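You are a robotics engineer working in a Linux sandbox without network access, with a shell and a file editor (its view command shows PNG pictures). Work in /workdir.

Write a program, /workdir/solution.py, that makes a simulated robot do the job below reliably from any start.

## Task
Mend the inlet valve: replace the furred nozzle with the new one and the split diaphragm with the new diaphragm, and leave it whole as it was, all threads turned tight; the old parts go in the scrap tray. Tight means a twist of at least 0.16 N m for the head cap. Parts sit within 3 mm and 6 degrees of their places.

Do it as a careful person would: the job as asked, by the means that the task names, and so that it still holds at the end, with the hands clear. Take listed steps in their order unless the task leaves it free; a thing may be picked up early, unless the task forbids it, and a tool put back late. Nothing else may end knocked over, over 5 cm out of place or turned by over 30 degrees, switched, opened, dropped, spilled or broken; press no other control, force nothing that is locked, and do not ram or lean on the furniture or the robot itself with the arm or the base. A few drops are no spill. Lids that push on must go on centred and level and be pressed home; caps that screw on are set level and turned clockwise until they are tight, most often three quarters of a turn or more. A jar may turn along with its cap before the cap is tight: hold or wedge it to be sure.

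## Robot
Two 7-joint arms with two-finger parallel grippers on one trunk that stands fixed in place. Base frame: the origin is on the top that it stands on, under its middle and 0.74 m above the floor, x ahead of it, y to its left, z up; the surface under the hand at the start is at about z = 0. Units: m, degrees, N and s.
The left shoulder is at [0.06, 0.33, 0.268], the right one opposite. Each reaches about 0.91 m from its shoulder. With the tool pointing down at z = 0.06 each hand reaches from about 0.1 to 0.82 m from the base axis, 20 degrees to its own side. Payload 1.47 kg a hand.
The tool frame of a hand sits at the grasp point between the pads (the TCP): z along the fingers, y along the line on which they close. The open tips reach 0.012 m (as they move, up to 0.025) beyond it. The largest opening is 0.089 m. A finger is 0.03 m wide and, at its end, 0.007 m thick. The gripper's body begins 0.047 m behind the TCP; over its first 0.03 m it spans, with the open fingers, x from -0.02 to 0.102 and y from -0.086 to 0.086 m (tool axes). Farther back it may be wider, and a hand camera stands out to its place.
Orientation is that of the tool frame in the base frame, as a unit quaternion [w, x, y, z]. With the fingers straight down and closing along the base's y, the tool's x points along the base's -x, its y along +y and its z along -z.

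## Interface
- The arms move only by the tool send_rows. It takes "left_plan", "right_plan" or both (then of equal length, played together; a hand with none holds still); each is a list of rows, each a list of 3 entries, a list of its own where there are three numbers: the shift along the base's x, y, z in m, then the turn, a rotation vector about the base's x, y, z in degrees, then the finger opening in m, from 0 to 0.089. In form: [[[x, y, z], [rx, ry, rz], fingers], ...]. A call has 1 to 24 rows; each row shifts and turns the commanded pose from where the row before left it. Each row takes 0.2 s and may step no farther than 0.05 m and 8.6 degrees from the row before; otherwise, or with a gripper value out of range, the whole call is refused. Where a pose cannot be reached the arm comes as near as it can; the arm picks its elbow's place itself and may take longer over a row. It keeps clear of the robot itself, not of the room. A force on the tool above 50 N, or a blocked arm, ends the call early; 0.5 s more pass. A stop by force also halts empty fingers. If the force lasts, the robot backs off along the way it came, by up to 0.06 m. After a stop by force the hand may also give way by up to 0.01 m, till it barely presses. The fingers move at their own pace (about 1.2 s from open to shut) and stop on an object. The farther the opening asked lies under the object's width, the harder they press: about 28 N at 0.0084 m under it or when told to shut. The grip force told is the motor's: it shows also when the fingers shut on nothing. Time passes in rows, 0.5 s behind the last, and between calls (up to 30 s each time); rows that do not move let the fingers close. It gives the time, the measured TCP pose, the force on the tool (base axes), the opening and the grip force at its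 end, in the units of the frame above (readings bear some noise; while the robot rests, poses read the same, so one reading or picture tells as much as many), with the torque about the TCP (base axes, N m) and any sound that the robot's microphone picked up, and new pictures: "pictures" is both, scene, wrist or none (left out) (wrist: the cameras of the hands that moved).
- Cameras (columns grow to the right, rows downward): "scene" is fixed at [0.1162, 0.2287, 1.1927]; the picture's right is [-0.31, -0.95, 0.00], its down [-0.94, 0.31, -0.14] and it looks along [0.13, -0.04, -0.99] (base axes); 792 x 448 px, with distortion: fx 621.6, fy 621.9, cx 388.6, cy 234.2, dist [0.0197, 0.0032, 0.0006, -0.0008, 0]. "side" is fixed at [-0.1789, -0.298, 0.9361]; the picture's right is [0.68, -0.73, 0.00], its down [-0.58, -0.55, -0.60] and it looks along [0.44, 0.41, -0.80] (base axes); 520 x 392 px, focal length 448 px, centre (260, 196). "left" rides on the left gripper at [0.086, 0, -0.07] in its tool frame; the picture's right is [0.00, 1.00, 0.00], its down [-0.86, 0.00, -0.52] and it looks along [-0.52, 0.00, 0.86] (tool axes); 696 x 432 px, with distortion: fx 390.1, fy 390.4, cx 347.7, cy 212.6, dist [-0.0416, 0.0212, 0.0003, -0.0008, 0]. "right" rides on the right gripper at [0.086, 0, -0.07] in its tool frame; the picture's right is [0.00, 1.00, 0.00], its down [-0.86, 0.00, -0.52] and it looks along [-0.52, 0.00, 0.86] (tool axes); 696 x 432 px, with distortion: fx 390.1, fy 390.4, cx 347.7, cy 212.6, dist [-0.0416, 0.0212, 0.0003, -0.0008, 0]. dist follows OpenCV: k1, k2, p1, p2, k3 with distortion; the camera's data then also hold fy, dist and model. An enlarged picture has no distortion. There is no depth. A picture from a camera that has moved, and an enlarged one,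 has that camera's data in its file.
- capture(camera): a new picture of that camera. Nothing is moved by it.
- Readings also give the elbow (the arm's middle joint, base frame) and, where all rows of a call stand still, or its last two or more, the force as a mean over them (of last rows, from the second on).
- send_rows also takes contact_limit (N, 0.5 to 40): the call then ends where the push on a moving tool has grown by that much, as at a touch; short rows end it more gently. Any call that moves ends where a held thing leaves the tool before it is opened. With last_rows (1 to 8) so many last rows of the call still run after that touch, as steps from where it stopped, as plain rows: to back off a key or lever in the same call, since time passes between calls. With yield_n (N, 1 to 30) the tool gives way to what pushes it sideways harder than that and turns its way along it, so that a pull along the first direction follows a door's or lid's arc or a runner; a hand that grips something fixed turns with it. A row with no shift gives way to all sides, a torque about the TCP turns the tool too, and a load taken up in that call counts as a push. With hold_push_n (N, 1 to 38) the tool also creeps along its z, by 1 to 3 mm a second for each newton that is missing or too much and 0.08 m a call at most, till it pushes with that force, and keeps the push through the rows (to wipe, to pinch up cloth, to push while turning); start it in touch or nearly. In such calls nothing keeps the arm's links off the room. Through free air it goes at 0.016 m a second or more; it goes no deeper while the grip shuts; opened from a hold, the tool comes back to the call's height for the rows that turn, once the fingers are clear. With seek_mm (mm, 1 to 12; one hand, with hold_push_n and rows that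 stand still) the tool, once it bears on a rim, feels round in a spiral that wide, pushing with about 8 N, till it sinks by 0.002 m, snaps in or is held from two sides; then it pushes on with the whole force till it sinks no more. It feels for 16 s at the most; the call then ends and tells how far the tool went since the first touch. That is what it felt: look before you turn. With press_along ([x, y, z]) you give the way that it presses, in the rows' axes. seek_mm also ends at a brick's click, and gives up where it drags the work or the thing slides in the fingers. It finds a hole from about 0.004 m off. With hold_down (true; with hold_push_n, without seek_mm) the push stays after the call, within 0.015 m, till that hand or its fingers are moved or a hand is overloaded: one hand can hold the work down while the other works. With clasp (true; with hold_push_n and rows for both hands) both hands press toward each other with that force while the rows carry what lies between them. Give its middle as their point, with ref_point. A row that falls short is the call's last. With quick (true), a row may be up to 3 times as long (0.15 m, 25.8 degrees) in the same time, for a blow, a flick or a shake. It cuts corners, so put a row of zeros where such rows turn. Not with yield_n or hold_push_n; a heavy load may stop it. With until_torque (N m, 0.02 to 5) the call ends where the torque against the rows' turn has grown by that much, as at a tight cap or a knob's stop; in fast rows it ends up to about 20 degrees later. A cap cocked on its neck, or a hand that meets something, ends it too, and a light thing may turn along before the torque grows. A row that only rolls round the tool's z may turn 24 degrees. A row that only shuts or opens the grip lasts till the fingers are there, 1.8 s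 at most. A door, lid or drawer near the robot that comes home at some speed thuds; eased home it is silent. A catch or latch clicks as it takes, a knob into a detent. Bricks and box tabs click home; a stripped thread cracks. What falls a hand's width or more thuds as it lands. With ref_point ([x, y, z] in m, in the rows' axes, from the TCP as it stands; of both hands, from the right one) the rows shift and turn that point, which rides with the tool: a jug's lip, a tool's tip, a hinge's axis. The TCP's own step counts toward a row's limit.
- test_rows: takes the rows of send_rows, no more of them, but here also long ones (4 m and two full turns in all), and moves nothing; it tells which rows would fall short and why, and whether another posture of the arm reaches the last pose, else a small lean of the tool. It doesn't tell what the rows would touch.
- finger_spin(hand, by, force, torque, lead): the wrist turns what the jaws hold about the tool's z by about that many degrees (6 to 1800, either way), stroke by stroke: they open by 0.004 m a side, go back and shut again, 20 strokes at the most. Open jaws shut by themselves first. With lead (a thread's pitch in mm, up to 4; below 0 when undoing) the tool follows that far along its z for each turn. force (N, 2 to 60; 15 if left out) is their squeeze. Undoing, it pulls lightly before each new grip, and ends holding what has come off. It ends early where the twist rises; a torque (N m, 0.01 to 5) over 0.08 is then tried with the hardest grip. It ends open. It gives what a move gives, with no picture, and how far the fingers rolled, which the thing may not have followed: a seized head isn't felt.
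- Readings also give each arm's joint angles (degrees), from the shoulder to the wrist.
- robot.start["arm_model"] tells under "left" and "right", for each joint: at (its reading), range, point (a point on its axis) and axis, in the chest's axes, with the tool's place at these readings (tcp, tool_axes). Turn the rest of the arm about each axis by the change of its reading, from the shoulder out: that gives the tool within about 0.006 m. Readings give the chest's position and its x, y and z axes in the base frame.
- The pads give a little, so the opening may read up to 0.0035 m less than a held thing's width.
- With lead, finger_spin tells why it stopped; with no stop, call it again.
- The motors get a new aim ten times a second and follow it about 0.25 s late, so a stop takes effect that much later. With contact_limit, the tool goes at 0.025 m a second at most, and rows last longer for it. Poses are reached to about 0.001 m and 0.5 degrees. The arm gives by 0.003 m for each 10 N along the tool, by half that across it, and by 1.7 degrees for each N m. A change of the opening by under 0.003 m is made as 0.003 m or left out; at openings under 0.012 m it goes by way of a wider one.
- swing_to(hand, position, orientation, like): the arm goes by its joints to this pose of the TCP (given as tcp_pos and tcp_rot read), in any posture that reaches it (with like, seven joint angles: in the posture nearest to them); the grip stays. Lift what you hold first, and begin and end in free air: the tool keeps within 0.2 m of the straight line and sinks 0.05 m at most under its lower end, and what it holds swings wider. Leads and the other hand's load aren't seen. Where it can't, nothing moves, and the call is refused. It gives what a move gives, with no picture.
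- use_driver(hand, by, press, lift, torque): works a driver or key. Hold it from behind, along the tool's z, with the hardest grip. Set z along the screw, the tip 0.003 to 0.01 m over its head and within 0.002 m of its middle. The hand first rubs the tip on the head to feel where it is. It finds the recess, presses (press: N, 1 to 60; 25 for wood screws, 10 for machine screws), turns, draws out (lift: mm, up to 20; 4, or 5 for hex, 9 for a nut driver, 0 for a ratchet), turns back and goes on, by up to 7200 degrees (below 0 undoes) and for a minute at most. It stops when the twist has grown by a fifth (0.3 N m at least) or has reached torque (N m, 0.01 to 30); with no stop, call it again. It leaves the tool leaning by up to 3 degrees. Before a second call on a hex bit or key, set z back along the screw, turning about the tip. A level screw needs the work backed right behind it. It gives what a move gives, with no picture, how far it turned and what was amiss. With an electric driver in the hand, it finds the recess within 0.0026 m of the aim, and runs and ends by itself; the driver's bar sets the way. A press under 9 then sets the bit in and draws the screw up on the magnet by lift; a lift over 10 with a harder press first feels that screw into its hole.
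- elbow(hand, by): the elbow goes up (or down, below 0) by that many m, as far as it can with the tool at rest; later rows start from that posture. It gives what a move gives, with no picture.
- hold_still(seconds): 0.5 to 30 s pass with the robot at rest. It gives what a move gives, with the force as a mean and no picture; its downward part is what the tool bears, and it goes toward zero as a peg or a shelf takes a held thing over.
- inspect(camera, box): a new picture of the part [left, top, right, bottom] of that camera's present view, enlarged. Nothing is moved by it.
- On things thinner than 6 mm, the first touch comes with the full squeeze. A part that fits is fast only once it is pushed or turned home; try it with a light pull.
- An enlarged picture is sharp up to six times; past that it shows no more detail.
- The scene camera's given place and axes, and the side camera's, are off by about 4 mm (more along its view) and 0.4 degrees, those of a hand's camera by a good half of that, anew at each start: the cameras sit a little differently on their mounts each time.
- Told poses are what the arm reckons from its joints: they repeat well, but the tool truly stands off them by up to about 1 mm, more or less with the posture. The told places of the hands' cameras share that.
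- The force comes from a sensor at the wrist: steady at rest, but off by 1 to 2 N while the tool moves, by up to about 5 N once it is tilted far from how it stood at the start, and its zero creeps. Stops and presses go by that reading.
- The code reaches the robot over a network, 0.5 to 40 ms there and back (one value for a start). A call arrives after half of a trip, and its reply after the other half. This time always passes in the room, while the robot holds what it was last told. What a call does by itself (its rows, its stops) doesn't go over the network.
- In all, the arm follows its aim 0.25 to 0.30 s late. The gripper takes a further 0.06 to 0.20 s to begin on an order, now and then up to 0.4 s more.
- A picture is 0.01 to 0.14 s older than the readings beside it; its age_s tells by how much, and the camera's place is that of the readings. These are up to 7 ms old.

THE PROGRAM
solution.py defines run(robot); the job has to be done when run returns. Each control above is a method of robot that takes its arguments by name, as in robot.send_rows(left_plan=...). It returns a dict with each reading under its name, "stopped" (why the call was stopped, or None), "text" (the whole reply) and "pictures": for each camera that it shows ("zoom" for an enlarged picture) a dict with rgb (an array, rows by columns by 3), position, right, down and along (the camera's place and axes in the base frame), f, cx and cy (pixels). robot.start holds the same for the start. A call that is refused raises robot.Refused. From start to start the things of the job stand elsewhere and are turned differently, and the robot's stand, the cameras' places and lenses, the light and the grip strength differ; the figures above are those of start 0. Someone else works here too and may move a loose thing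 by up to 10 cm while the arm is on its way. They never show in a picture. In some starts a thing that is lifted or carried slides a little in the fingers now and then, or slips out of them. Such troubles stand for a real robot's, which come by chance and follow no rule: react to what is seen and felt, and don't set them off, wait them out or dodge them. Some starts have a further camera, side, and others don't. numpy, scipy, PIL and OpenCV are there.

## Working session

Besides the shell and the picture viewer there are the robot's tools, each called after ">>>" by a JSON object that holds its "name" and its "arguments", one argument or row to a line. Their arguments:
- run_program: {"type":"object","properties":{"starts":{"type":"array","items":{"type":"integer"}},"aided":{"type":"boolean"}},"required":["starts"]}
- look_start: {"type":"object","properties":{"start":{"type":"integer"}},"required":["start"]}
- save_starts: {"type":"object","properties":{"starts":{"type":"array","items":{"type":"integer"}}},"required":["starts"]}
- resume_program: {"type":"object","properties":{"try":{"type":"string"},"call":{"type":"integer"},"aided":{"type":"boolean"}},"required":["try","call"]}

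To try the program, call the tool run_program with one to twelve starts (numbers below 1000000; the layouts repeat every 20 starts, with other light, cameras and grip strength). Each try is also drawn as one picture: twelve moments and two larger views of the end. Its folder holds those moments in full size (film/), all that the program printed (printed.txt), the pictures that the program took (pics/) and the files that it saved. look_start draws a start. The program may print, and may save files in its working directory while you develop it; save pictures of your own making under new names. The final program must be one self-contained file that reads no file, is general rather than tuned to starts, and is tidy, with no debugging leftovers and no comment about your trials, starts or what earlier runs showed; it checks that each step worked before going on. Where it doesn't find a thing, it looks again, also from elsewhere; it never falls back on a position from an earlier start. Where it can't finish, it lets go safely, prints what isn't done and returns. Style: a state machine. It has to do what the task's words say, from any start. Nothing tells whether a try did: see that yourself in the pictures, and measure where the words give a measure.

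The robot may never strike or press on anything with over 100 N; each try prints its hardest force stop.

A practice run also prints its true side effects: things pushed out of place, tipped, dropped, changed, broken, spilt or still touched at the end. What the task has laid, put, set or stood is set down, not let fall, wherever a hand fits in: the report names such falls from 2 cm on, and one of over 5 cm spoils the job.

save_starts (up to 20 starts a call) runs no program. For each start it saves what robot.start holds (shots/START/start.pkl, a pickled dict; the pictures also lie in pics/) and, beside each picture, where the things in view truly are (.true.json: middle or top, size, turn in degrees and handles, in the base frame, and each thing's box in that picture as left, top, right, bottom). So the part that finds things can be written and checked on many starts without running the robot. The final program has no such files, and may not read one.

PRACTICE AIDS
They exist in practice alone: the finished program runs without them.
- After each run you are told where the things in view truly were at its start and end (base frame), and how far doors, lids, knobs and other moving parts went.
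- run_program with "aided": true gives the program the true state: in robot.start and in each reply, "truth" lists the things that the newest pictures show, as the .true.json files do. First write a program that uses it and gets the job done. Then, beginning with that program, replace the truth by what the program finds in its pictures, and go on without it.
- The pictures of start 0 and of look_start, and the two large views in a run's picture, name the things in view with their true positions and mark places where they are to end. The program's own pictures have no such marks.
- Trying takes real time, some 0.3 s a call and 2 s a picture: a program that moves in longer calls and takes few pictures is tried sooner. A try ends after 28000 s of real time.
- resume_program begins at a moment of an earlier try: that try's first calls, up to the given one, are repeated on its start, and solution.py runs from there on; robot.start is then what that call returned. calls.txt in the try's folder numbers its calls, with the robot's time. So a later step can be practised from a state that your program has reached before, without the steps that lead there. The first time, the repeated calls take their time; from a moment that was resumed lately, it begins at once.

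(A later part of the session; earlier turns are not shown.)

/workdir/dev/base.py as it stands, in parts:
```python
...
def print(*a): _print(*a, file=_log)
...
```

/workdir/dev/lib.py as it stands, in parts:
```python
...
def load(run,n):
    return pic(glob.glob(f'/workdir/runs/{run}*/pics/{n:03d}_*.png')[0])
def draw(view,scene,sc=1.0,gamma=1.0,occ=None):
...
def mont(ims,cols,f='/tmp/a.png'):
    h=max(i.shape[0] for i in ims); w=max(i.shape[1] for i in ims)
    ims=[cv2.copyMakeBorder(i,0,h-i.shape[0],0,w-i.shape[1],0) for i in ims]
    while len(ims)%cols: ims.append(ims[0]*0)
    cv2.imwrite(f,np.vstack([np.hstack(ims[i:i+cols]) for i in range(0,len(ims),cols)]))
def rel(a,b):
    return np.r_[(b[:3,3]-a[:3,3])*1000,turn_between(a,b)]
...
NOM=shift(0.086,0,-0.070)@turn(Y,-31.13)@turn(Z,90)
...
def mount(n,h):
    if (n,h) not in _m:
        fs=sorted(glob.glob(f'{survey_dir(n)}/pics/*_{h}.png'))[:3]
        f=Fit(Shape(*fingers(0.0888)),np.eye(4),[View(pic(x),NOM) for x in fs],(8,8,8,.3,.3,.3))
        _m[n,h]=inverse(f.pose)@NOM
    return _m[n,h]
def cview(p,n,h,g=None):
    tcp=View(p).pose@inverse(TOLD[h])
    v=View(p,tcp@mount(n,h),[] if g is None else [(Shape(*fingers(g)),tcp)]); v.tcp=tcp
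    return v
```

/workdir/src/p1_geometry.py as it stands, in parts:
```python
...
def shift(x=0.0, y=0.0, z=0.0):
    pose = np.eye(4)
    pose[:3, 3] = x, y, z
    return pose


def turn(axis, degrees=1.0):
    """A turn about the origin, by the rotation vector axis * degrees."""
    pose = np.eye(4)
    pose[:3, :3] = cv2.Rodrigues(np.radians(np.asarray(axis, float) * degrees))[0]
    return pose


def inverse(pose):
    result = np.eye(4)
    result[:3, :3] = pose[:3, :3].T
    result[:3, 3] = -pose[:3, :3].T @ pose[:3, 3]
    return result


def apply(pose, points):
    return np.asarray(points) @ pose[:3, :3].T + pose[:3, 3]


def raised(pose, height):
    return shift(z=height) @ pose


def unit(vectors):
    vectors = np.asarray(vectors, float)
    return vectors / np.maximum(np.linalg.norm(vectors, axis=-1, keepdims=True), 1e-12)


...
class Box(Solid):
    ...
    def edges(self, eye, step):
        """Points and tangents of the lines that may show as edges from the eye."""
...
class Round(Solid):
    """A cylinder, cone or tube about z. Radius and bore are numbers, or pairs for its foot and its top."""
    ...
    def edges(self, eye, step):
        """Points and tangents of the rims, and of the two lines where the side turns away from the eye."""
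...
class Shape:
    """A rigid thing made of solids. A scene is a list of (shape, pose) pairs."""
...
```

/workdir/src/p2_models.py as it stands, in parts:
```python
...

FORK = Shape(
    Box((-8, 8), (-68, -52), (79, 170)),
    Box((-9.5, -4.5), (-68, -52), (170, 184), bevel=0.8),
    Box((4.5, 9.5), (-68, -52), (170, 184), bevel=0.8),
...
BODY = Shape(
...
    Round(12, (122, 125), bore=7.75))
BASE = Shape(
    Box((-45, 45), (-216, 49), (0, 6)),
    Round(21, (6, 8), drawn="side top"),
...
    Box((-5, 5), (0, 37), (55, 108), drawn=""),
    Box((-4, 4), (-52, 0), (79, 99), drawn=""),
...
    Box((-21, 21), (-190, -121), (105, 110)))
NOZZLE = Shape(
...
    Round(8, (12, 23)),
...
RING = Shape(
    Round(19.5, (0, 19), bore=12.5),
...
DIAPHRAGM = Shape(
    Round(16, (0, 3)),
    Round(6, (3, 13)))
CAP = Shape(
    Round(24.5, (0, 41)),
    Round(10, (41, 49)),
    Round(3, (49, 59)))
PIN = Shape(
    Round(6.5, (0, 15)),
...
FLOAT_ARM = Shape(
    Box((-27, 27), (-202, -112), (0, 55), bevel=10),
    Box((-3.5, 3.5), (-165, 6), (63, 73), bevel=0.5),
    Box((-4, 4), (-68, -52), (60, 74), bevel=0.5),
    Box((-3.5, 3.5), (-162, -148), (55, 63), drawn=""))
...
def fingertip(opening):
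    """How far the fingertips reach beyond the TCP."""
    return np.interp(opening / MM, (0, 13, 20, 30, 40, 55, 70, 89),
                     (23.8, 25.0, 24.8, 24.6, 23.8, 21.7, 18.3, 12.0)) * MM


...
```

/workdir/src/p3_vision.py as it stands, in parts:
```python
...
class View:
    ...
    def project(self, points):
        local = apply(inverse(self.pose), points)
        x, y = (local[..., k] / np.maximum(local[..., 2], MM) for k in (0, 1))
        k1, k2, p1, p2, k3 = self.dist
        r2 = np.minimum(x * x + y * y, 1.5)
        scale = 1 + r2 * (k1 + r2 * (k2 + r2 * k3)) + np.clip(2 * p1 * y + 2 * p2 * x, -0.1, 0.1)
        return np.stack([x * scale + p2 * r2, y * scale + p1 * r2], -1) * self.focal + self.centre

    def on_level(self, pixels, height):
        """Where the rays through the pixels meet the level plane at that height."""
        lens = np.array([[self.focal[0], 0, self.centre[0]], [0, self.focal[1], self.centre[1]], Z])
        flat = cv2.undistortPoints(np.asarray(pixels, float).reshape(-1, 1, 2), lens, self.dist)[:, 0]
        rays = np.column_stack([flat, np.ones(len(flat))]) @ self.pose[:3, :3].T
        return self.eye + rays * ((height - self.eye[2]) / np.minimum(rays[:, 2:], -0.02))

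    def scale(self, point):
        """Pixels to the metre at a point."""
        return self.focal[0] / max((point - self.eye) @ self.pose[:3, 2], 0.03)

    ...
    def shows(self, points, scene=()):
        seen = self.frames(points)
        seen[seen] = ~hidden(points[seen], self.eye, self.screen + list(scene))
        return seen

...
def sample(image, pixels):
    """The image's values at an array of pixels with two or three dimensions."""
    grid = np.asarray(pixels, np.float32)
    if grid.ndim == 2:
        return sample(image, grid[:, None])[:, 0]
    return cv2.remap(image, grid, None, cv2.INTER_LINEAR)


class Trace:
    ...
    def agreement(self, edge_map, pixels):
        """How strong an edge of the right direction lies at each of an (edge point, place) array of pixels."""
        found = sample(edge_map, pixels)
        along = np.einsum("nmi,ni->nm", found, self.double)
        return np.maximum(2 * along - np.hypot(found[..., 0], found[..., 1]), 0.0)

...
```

View /tmp/a.png

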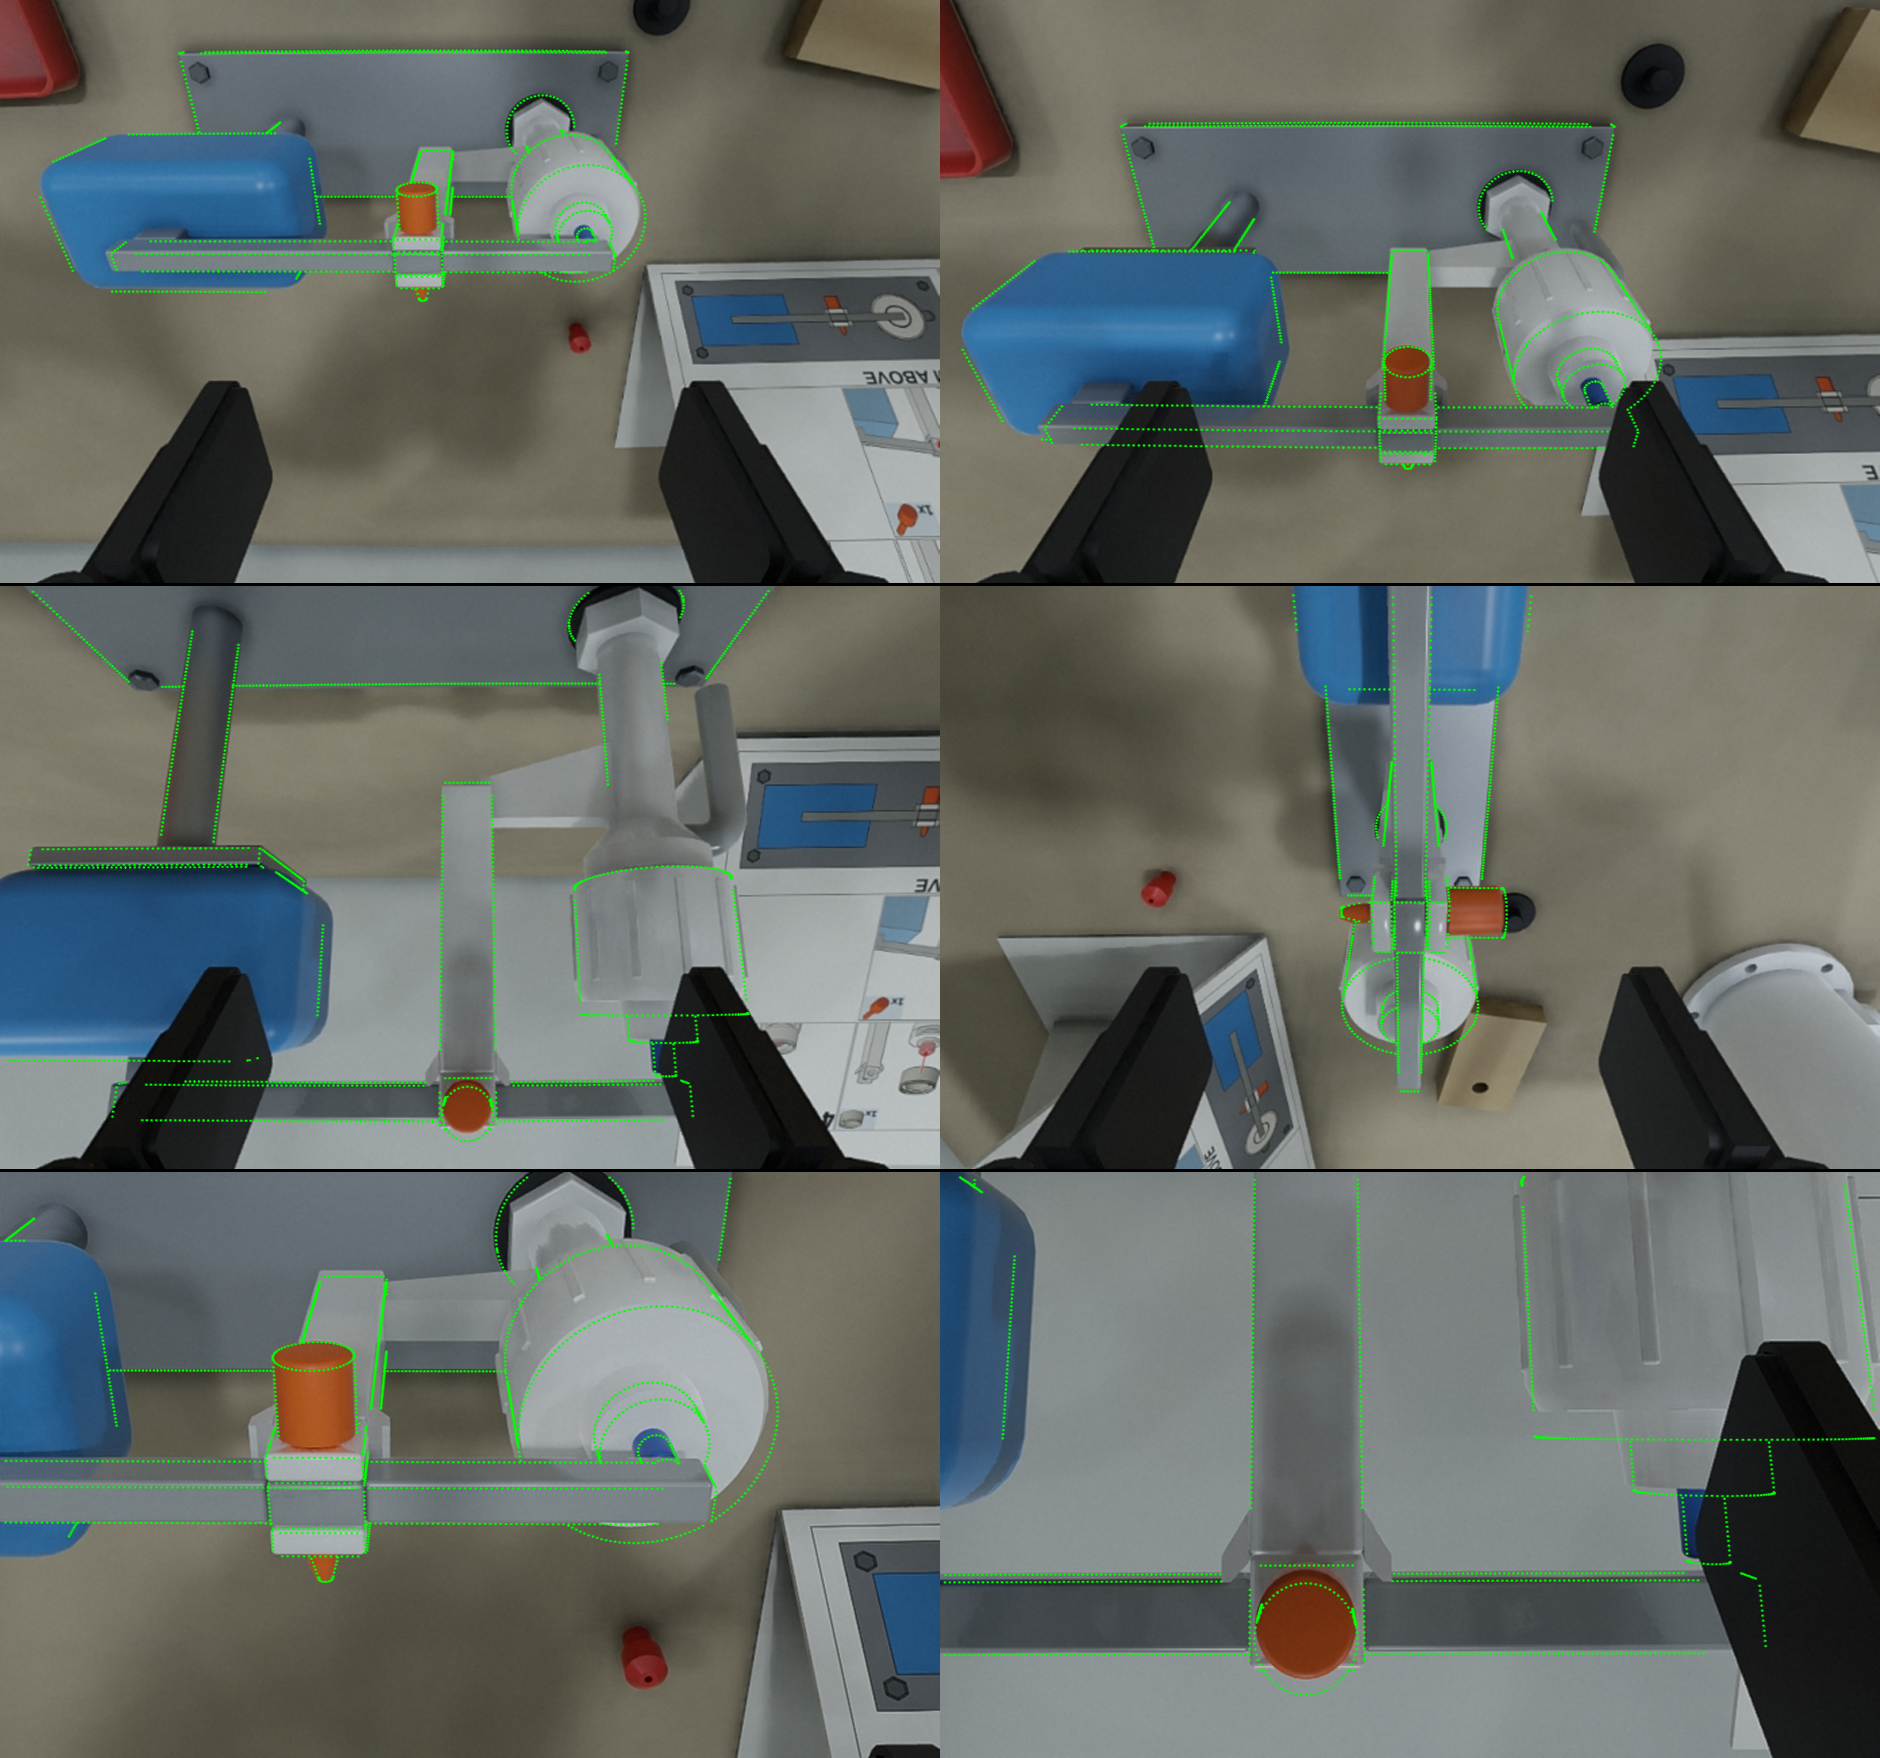

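```bash
cd /workdir; cat >> dev/lib.py <<'E'
def escore(view,shape,pose,scene,sig_mm):
    m=apply(pose,shape.middle); sc=view.scale(m)
    p,t=shape.edges(apply(inverse(pose),view.eye),max(4/sc,0.0005))
    if not len(p): return 0
    p,t=apply(pose,p),t@pose[:3,:3].T
    ok=view.shows(p,list(scene)+[(shape,pose)]); p,t=p[ok],t[ok]
    if len(p)<3: return 0
    px=view.project(p); a=unit(view.project(p+1e-4*t)-px); n=np.column_stack([-a[:,1],a[:,0]])
    d=np.column_stack([2*n[:,0]**2-1,2*n.prod(1)])
    s=max(0.8,sig_mm*MM*sc); o=np.arange(-np.ceil(3*s),np.ceil(3*s)+1)
    f=sample(view.edge_map,px[:,None]+o[:,None]*n[:,None])
    e=np.maximum(2*np.einsum('nmi,ni->nm',f,d)-np.hypot(f[...,0],f[...,1]),0)
    return (np.minimum((e*np.exp(-.5*(o/s)**2)).sum(1),0.8)-0.25).sum()
def tune(make,P,items,sweeps=((0.8,1.0),(0.4,0.4),(0.25,0.15)),slack=(2,2,2,.3,.3,.3),fixed=()):
    """items: list of [view,pose,scene]"""
    for sig,st in sweeps:
        for it in items:
            if slack: it[1]=Fit(make(**P),it[1],[it[0]],it[3] if len(it)>3 else slack,it[2]).pose
        for k in P:
            if k in fixed: continue
            vals=P[k]+st*np.arange(-3,4)
            sc=[sum(escore(it[0],make(**{**P,k:x}),it[1],it[2],sig) for it in items) for x in vals]
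            P[k]=round(float(vals[np.argmax(np.array(sc)-0.01*np.abs(np.arange(-3,4)))]),2)
        print(P,round(max(sc)),flush=True)
    return P
E
cat > dev/t5.py <<'E'
exec(open('/workdir/dev/lib.py').read())
V=shift(0.33,0.175)
def whole(fx=9.5,fi=4.5,fy=8,fz=184,px=8,py=8,bx=3.5,bz0=173,bz1=183,by0=-165,by1=6,kx=4,ky=8,kz=184,f0=-202,f1=-108,fz1=163,bev=10,cr=24.4,cz=149,br=10,bz=160.5,plx=45,pl0=-216,pl1=49,plz=6):
    return Shape(Box((-px,px),(-60-py,-60+py),(79,170)),Box((-fx,-fi),(-60-fy,-60+fy),(169,fz),bevel=.8),Box((fi,fx),(-60-fy,-60+fy),(169,fz),bevel=.8),
      Box((-9,9),(-72,-48),(163,173),drawn=''),
      Box((-27,27),(f0,f1),(110,fz1),bevel=bev),Box((-bx,bx),(by0,by1),(bz0,bz1),bevel=.5),Box((-kx,kx),(-60-ky,-60+ky),(170,kz),bevel=.5),
      Round(cr,(112.4,cz)),Round(br,(cz,bz)),Round(3.5,(bz,171)),
      Box((-plx,plx),(pl0,pl1),(0,plz)),*BASE.solids[1:],Round(19,(90,112),drawn=''),Round(6.5,(-24,-9.5),frame=shift(0,-.06,.176)@turn(Y,90),drawn=''))
import inspect
P={k:v.default for k,v in inspect.signature(whole).parameters.items()}
items=[[cview(load('003',k),0,'right',0.0888),V,[]] for k in (52,55,60,68,71,53,56,61,69)]
t=time.time(); P=tune(whole,P,items); print(time.time()-t)
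for it in items: print(rel(V,it[1]))
mont([draw(it[0],[(whole(**P),it[1])],1.35) for it in items[1:4]+items[5:9:1][::1] if 1][:6],2)
E
python3 dev/t5.py
```

```text
{'fx': 9.5, 'fi': 4.5, 'fy': 8.0, 'fz': 184.0, 'px': 10.0, 'py': 8.0, 'bx': 3.5, 'bz0': 173.0, 'bz1': 183.0, 'by0': -167.0, 'by1': 6.0, 'kx': 4.0, 'ky': 9.0, 'kz': 184.0, 'f0': -202.0, 'f1': -108.0, 'fz1': 163.0, 'bev': 10.0, 'cr': 25.4, 'cz': 146.0, 'br': 11.0, 'bz': 160.5, 'plx': 45.0, 'pl0': -217.0, 'pl1': 50.0, 'plz': 6.0} 3157
{'fx': 9.5, 'fi': 4.5, 'fy': 8.0, 'fz': 184.0, 'px': 9.2, 'py': 8.0, 'bx': 3.9, 'bz0': 173.0, 'bz1': 182.6, 'by0': -166.6, 'by1': 6.0, 'kx': 3.6, 'ky': 8.2, 'kz': 184.4, 'f0': -202.0, 'f1': -108.4, 'fz1': 163.0, 'bev': 10.0, 'cr': 25.8, 'cz': 144.8, 'br': 11.0, 'bz': 160.5, 'plx': 45.0, 'pl0': -217.8, 'pl1': 50.0, 'plz': 6.0} 2550
{'fx': 9.5, 'fi': 4.35, 'fy': 8.15, 'fz': 183.55, 'px': 9.35, 'py': 7.85, 'bx': 3.9, 'bz0': 173.0, 'bz1': 182.6, 'by0': -166.45, 'by1': 6.0, 'kx': 3.75, 'ky': 7.9, 'kz': 184.4, 'f0': -202.0, 'f1': -108.55, 'fz1': 163.15, 'bev': 10.0, 'cr': 25.8, 'cz': 144.95, 'br': 11.0, 'bz': 160.5, 'plx': 45.0, 'pl0': -217.8, 'pl1': 50.0, 'plz': 6.0} 2365
122.54203748703003
[-0.26 -0.95 -1.21 -0.15  0.01  0.1 ]
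[-0.28 -0.8  -0.41 -0.09 -0.01  0.22]
[ 2.52  0.04 -0.3   0.09 -0.57  0.04]
[ 0.79  0.73 -0.66  0.06 -0.15  0.12]
[ 0.79  0.03 -0.58  0.06 -0.16  0.07]
[-0.27 -0.66 -0.94 -0.1   0.08  0.07]
[-1.18 -0.8   0.03 -0.17  0.23  0.09]
[ 1.8  -0.51 -0.39 -0.15 -0.17 -0.16]
[ 0.96 -0.06 -0.54 -0.12 -0.27  0.3 ]
```

View /tmp/a.png

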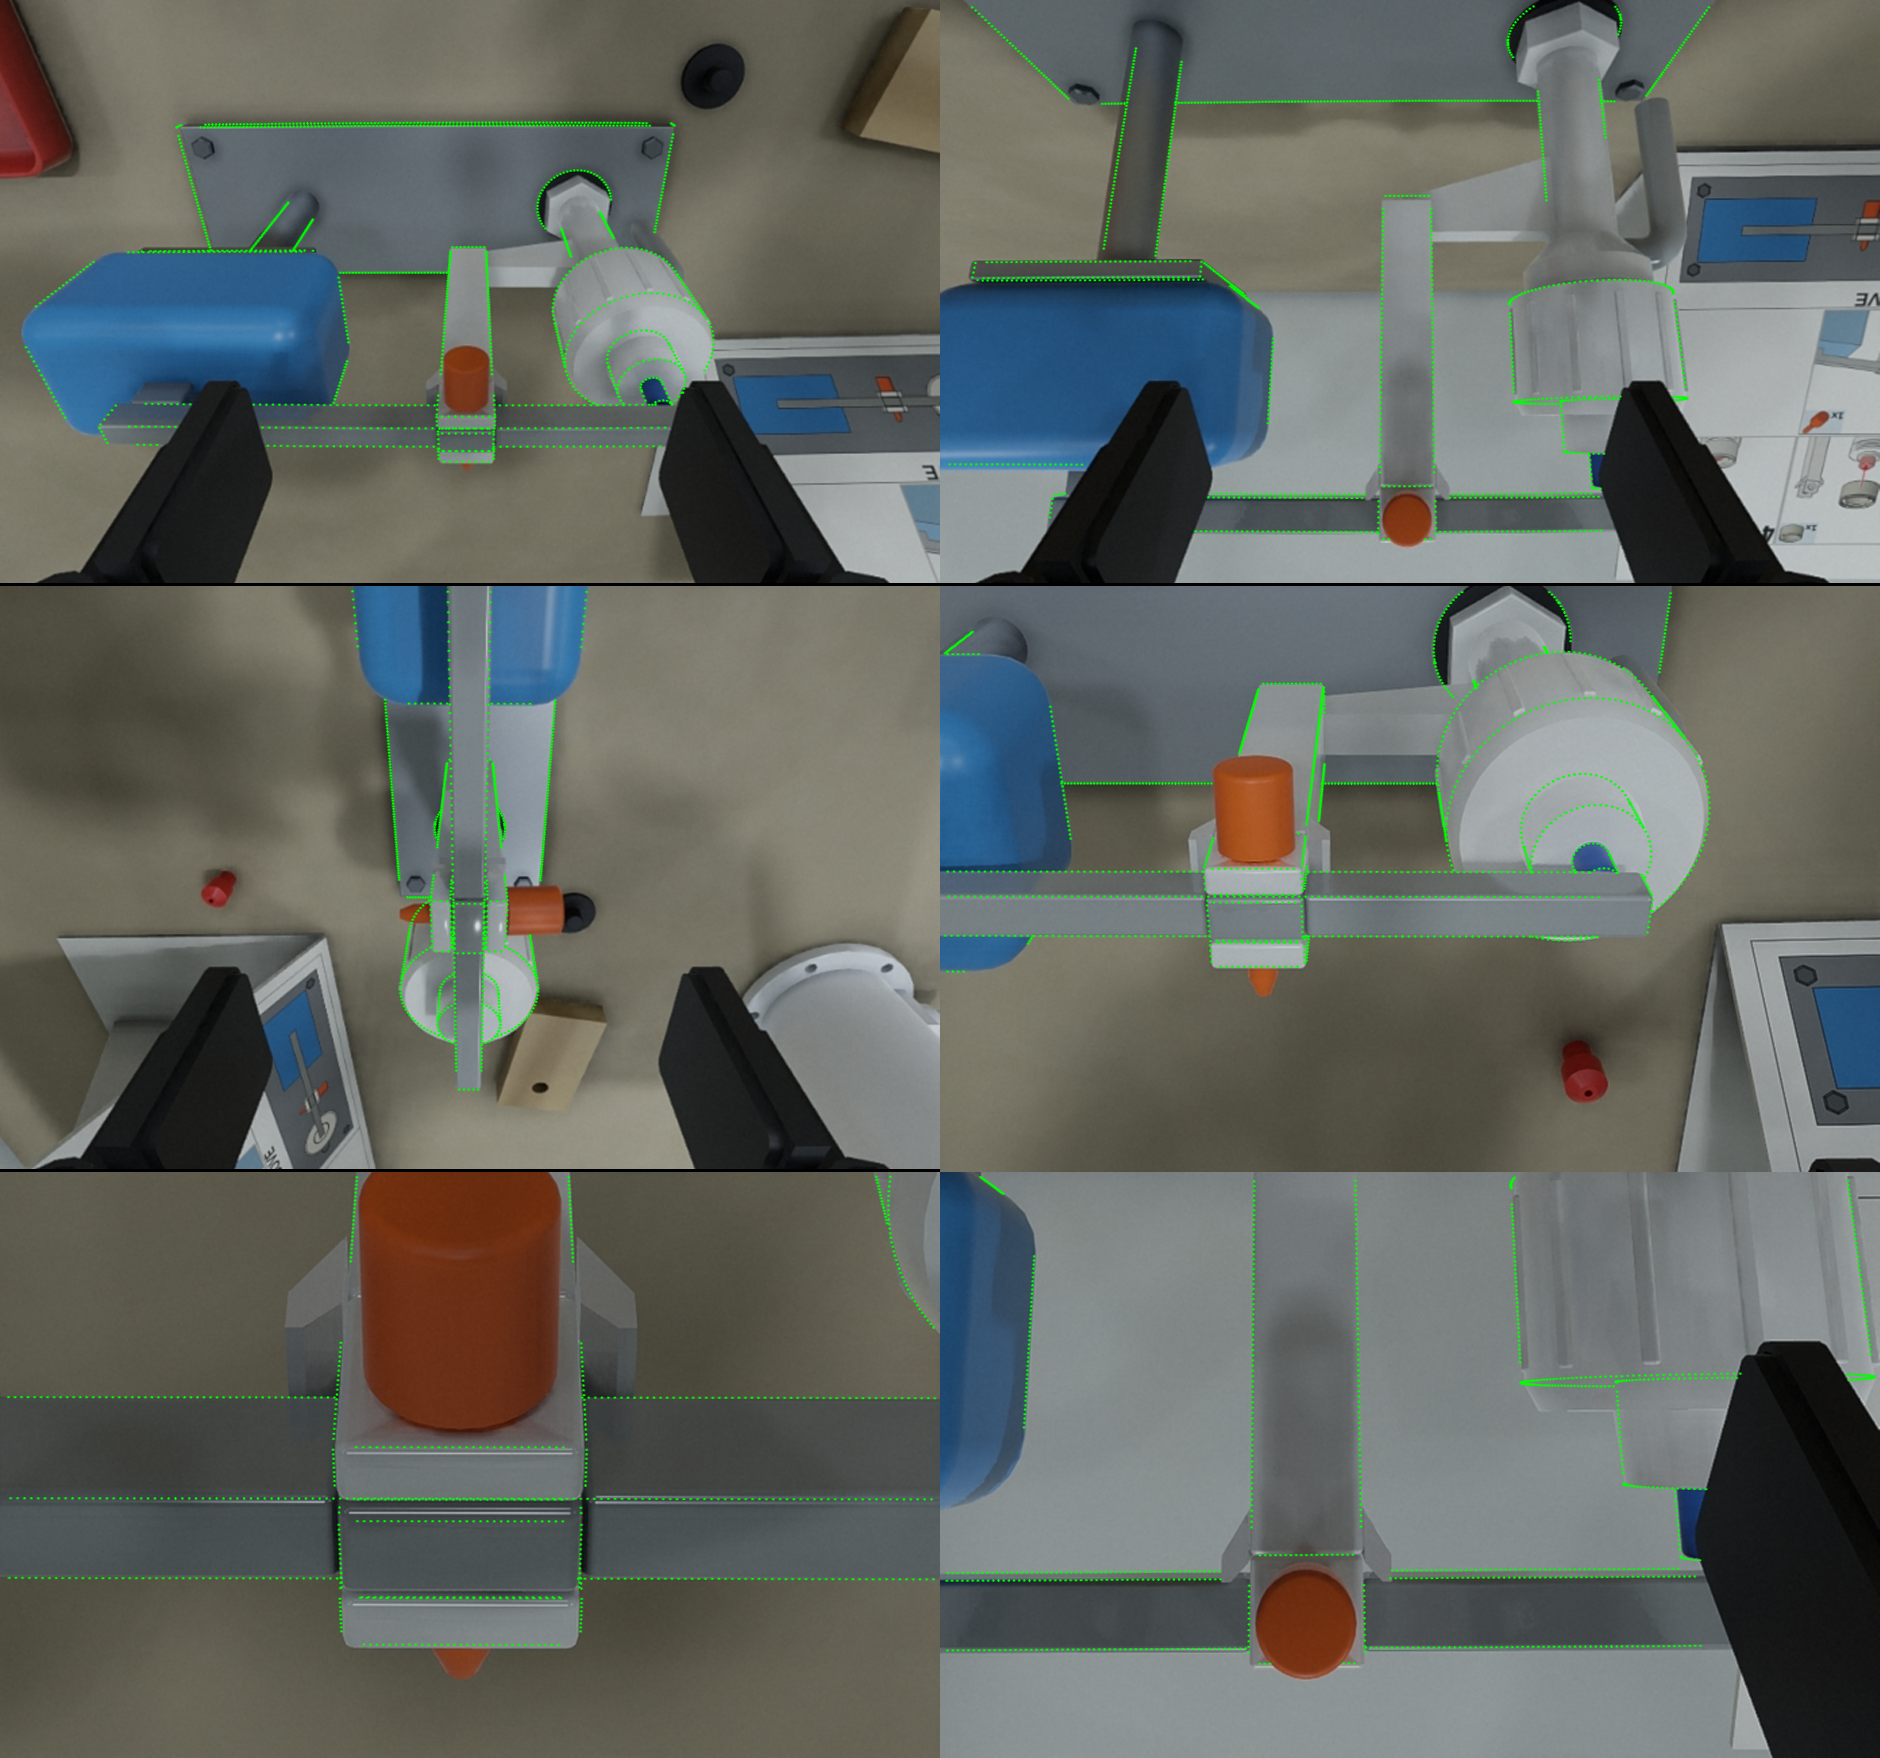

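```bash
cd /workdir; python3 - <<'E'
s=open('dev/lib.py').read()
s=s.replace("_m[n,h]=inverse(f.pose)@NOM","_m[n,h]=inverse(f.pose)@NOM")
open('dev/lib.py','w').write(s)
s=open('src/p2_models.py').read()
a=s.index('FORK = '); b=s.index('TRAY = ')
s=s[:a]+'''FORK = Shape(
    Box((-9.3, 9.3), (-68, -52), (79, 169)),
    Box((-9.4, -4.4), (-68, -52), (169, 184), bevel=0.8),
    Box((4.4, 9.4), (-68, -52), (169, 184), bevel=0.8),
    Box((-9, 9), (-72, -48), (163, 173), drawn=""))
BODY = Shape(
    Round(19, (90, 110), drawn=""),
    Round(20.5, (110, 122), drawn="side top"),
    Round(12, (122, 125), bore=7.75))
BASE = Shape(
    Box((-45, 45), (-218, 50), (0, 6)),
    Round(21, (6, 8), drawn="top"),
    Round(19, (8, 24), drawn=""),
    Round(11, (24, 90), drawn="side"),
    Box((-5, 5), (0, 37), (50, 108), drawn=""),
    Box((-4, 4), (-52, 0), (72, 96), drawn=""),
    Round(8, (6, 105), at=(0, -155), drawn="side"),
    Box((-21, 21), (-190, -120), (105, 110)))
NOZZLE = Shape(
    Round(6, (0, 12), drawn="foot side"),
    Round(8, (12, 23)),
    Round((8, 4), (23, 27), bore=1.5, drawn="side top"))
RING = Shape(
    Round(19.5, (0, 19), bore=12.5),
    Round(19.5, (19, 22), bore=(16.5, 18), drawn="side top"))
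DIAPHRAGM = Shape(
    Round(16, (0, 3)),
    Round(6, (3, 13)))
CAP = Shape(
    Round(24.6, (0, 34)),
    Round((24.6, 22.5), (34, 36.5), drawn="top"),
    Round(11, (36.5, 48)),
    Round(3.5, (48, 58)))
PIN = Shape(
    Round(6.5, (0, 15)),
    Round(2.5, (15, 37), drawn="foot side"),
    Round((2.5, 1.25), (37, 42), drawn="side top"))
FLOAT_ARM = Shape(
    Box((-27, 27), (-202, -108.5), (0, 53), bevel=10),
    Box((-3.8, 3.8), (-166.5, 6), (63, 72.8), bevel=0.5),
    Box((-3.8, 3.8), (-68, -52), (60, 74.2), bevel=0.5),
    Box((-3.5, 3.5), (-162, -148), (53, 63), drawn=""))
'''+s[b:]
s=s.replace("(23.8, 25.0, 24.8, 24.6, 23.8, 21.7, 18.3, 12.0)","(23.8, 25.0, 24.8, 24.6, 23.8, 21.7, 18.3, 11.1)")
open('src/p2_models.py','w').write(s)
E
cat > dev/t6.py <<'E'
exec(open('/workdir/dev/lib.py').read())
V=shift(0.33,0.175)
ims=[]
def show(run,k,sc,g=None,slack=(3,3,.5,.1,.1,.1)):
    v=cview(load(run,k),0,'right',g)
    sh=Shape(*[s for s in sum([[moved(so,p) for so in s.solids] for s,p in sc],[])])
    f=Fit(sh,V,[v],slack); print(run,k,rel(V,f.pose),round(f.support,2),round(f.share,2))
    ims.append(draw(v,[(sh,f.pose)],1.35))
import copy
def moved(so,p):
    so=copy.copy(so); so.frame=p@so.frame; return so
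I=np.eye(4)
show('006',214,[(BODY,I),(RING,shift(z=.122)),(DIAPHRAGM,shift(z=.141))])
show('006',217,[(BODY,I),(RING,shift(z=.122)),(DIAPHRAGM,shift(z=.141))])
show('007',255,[(BODY,I),(NOZZLE,shift(z=.113))])
show('007',258,[(BODY,I),(NOZZLE,shift(z=.113))],slack=(1,3,3,.1,.1,.1))
show('007',274,[(BODY,I)])
show('004',68,[(BODY,I),(CAP,shift(z=.1124))])
mont(ims,2)
E
python3 dev/t6.py
```

```text
006 214 [ 0.29 -0.56 -0.16 -0.01 -0.    0.  ] 0.85 0.88
006 217 [-3.47 -0.42  0.75 -0.    0.   -0.  ] 0.75 1.0
007 255 [ 0.26 -0.41  0.21  0.   -0.01 -0.  ] 0.52 1.0
007 258 [-0.38 -0.39  0.41 -0.    0.02 -0.  ] 0.5 1.0
007 274 [-0.11  0.26  0.37 -0.   -0.01 -0.  ] 0.48 1.0
004 68 [-0.31  0.65  0.25  0.01  0.01  0.  ] 0.45 0.87
```

View /tmp/a.png

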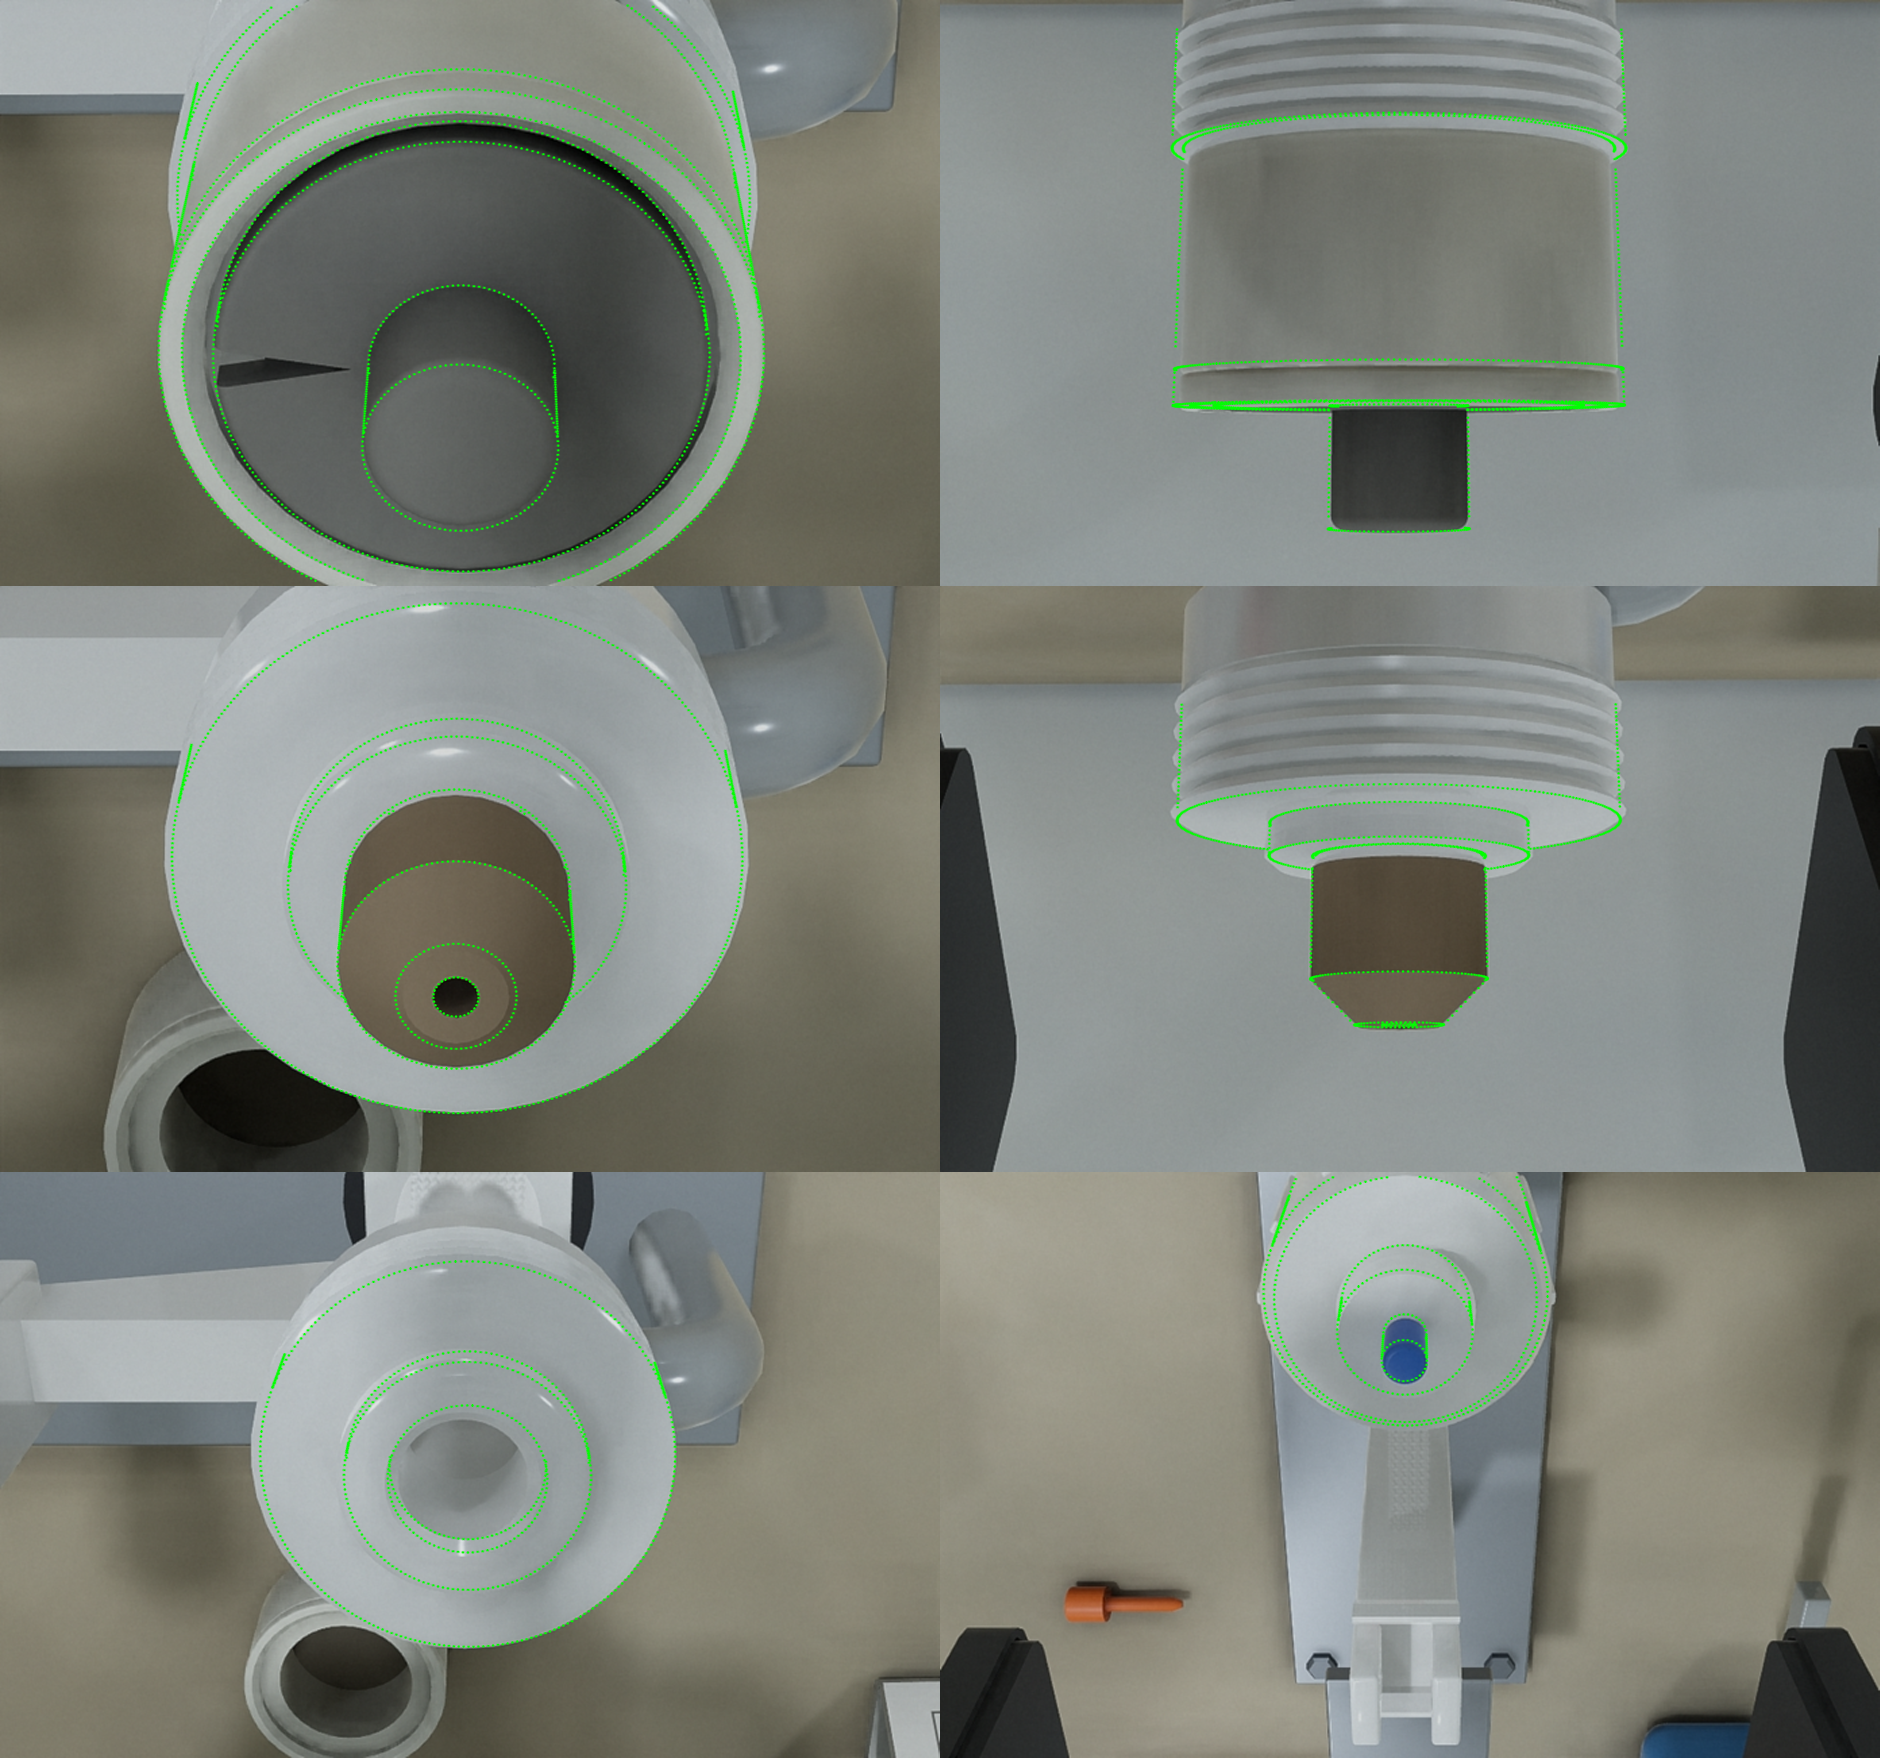

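```bash
cd /workdir; cat > dev/t7.py <<'E'
exec(open('/workdir/dev/lib.py').read())
import inspect
V=shift(0.33,0.175)
def D(f): return {k:v.default for k,v in inspect.signature(f).parameters.items()}
def body(R=21,sr=12.2,sz=124.5,tr=11.3,tz=125.4,cr=7.5,br=6.3,cz=124):
    return Shape(Round(19.5,(90,110),drawn=''),Round(R,(110,122),drawn='side top'),Round(sr,(122,sz),bore=br,drawn='foot side'),Round((sr,tr),(sz,tz),bore=(br,cr),drawn='foot top'))
it=[[cview(load('007',k),0,'right'),V,[]] for k in (271,274)]
for k,sl in ((255,(3,3,.5,.1,.1,.1)),(258,(1,3,3,.1,.1,.1))):
    v=cview(load('007',k),0,'right'); it.append([v,V,[(NOZZLE,raised(V,.113))],sl])
SW=((0.4,0.3),(0.2,0.15),(0.15,0.1))
P=tune(body,D(body),it,SW,(3,3,.5,.1,.1,.1)); ims=[draw(x[0],[(body(**P),x[1])],1.0,occ=x[2]+[(body(**P),x[1])]) for x in it[:3]]
def ring(r0=19,r1=19.5,lz=18.7,ri=12.5,rr=16.5,rt=17.3,fz=19):
    return Shape(Round(r0,(0,fz),bore=ri),Round(r1,(fz,22),bore=(rr,rt),drawn='side top'))
it=[]
for k in (247,250):
    v=cview(load('007',k),0,'right'); p=v.on_level([[340,235]],0.02)[0] if k==247 else v.on_level([[348,216]],0.012)[0]
    f=Fit(ring(),shift(p[0],p[1]),[v],(12,12,.5,.1,.1,.1)); print(f.pose[:3,3],f.support); it.append([v,f.pose,[]])
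it.append([cview(load('007',226),0,'right'),raised(V,.122),[(NOZZLE,raised(V,.113))]])
P=tune(ring,D(ring),it,SW,(3,3,.5,.1,.1,.1),fixed=('lz',)); ims+=[draw(x[0],[(ring(**P),x[1])],1.0) for x in it]
mont(ims,2)
E
python3 dev/t7.py
```

```text
{'R': 21.0, 'sr': 12.5, 'sz': 125.4, 'tr': 12.2, 'tz': 125.7, 'cr': 6.6, 'br': 6.3, 'cz': 124.0} 599
{'R': 21.0, 'sr': 12.35, 'sz': 125.7, 'tr': 12.35, 'tz': 125.7, 'cr': 6.3, 'br': 6.3, 'cz': 124.0} 505
{'R': 21.0, 'sr': 12.25, 'sz': 125.7, 'tr': 12.35, 'tz': 125.7, 'cr': 6.3, 'br': 6.3, 'cz': 124.0} 444
[0.42 0.15 0.  ] 0.541727672035139
[0.42 0.15 0.  ] 0.5447897623400365
{'r0': 19.6, 'r1': 19.2, 'lz': 18.7, 'ri': 13.1, 'rr': 16.5, 'rt': 16.7, 'fz': 19.6} 1134
{'r0': 19.6, 'r1': 19.35, 'lz': 18.7, 'ri': 12.95, 'rr': 16.5, 'rt': 16.4, 'fz': 19.45} 835
{'r0': 19.5, 'r1': 19.45, 'lz': 18.7, 'ri': 12.95, 'rr': 16.5, 'rt': 16.4, 'fz': 19.35} 931solution:200: RuntimeWarning: divide by zero encountered in scalar divide
solution:200: RuntimeWarning: invalid value encountered in scalar divide
```

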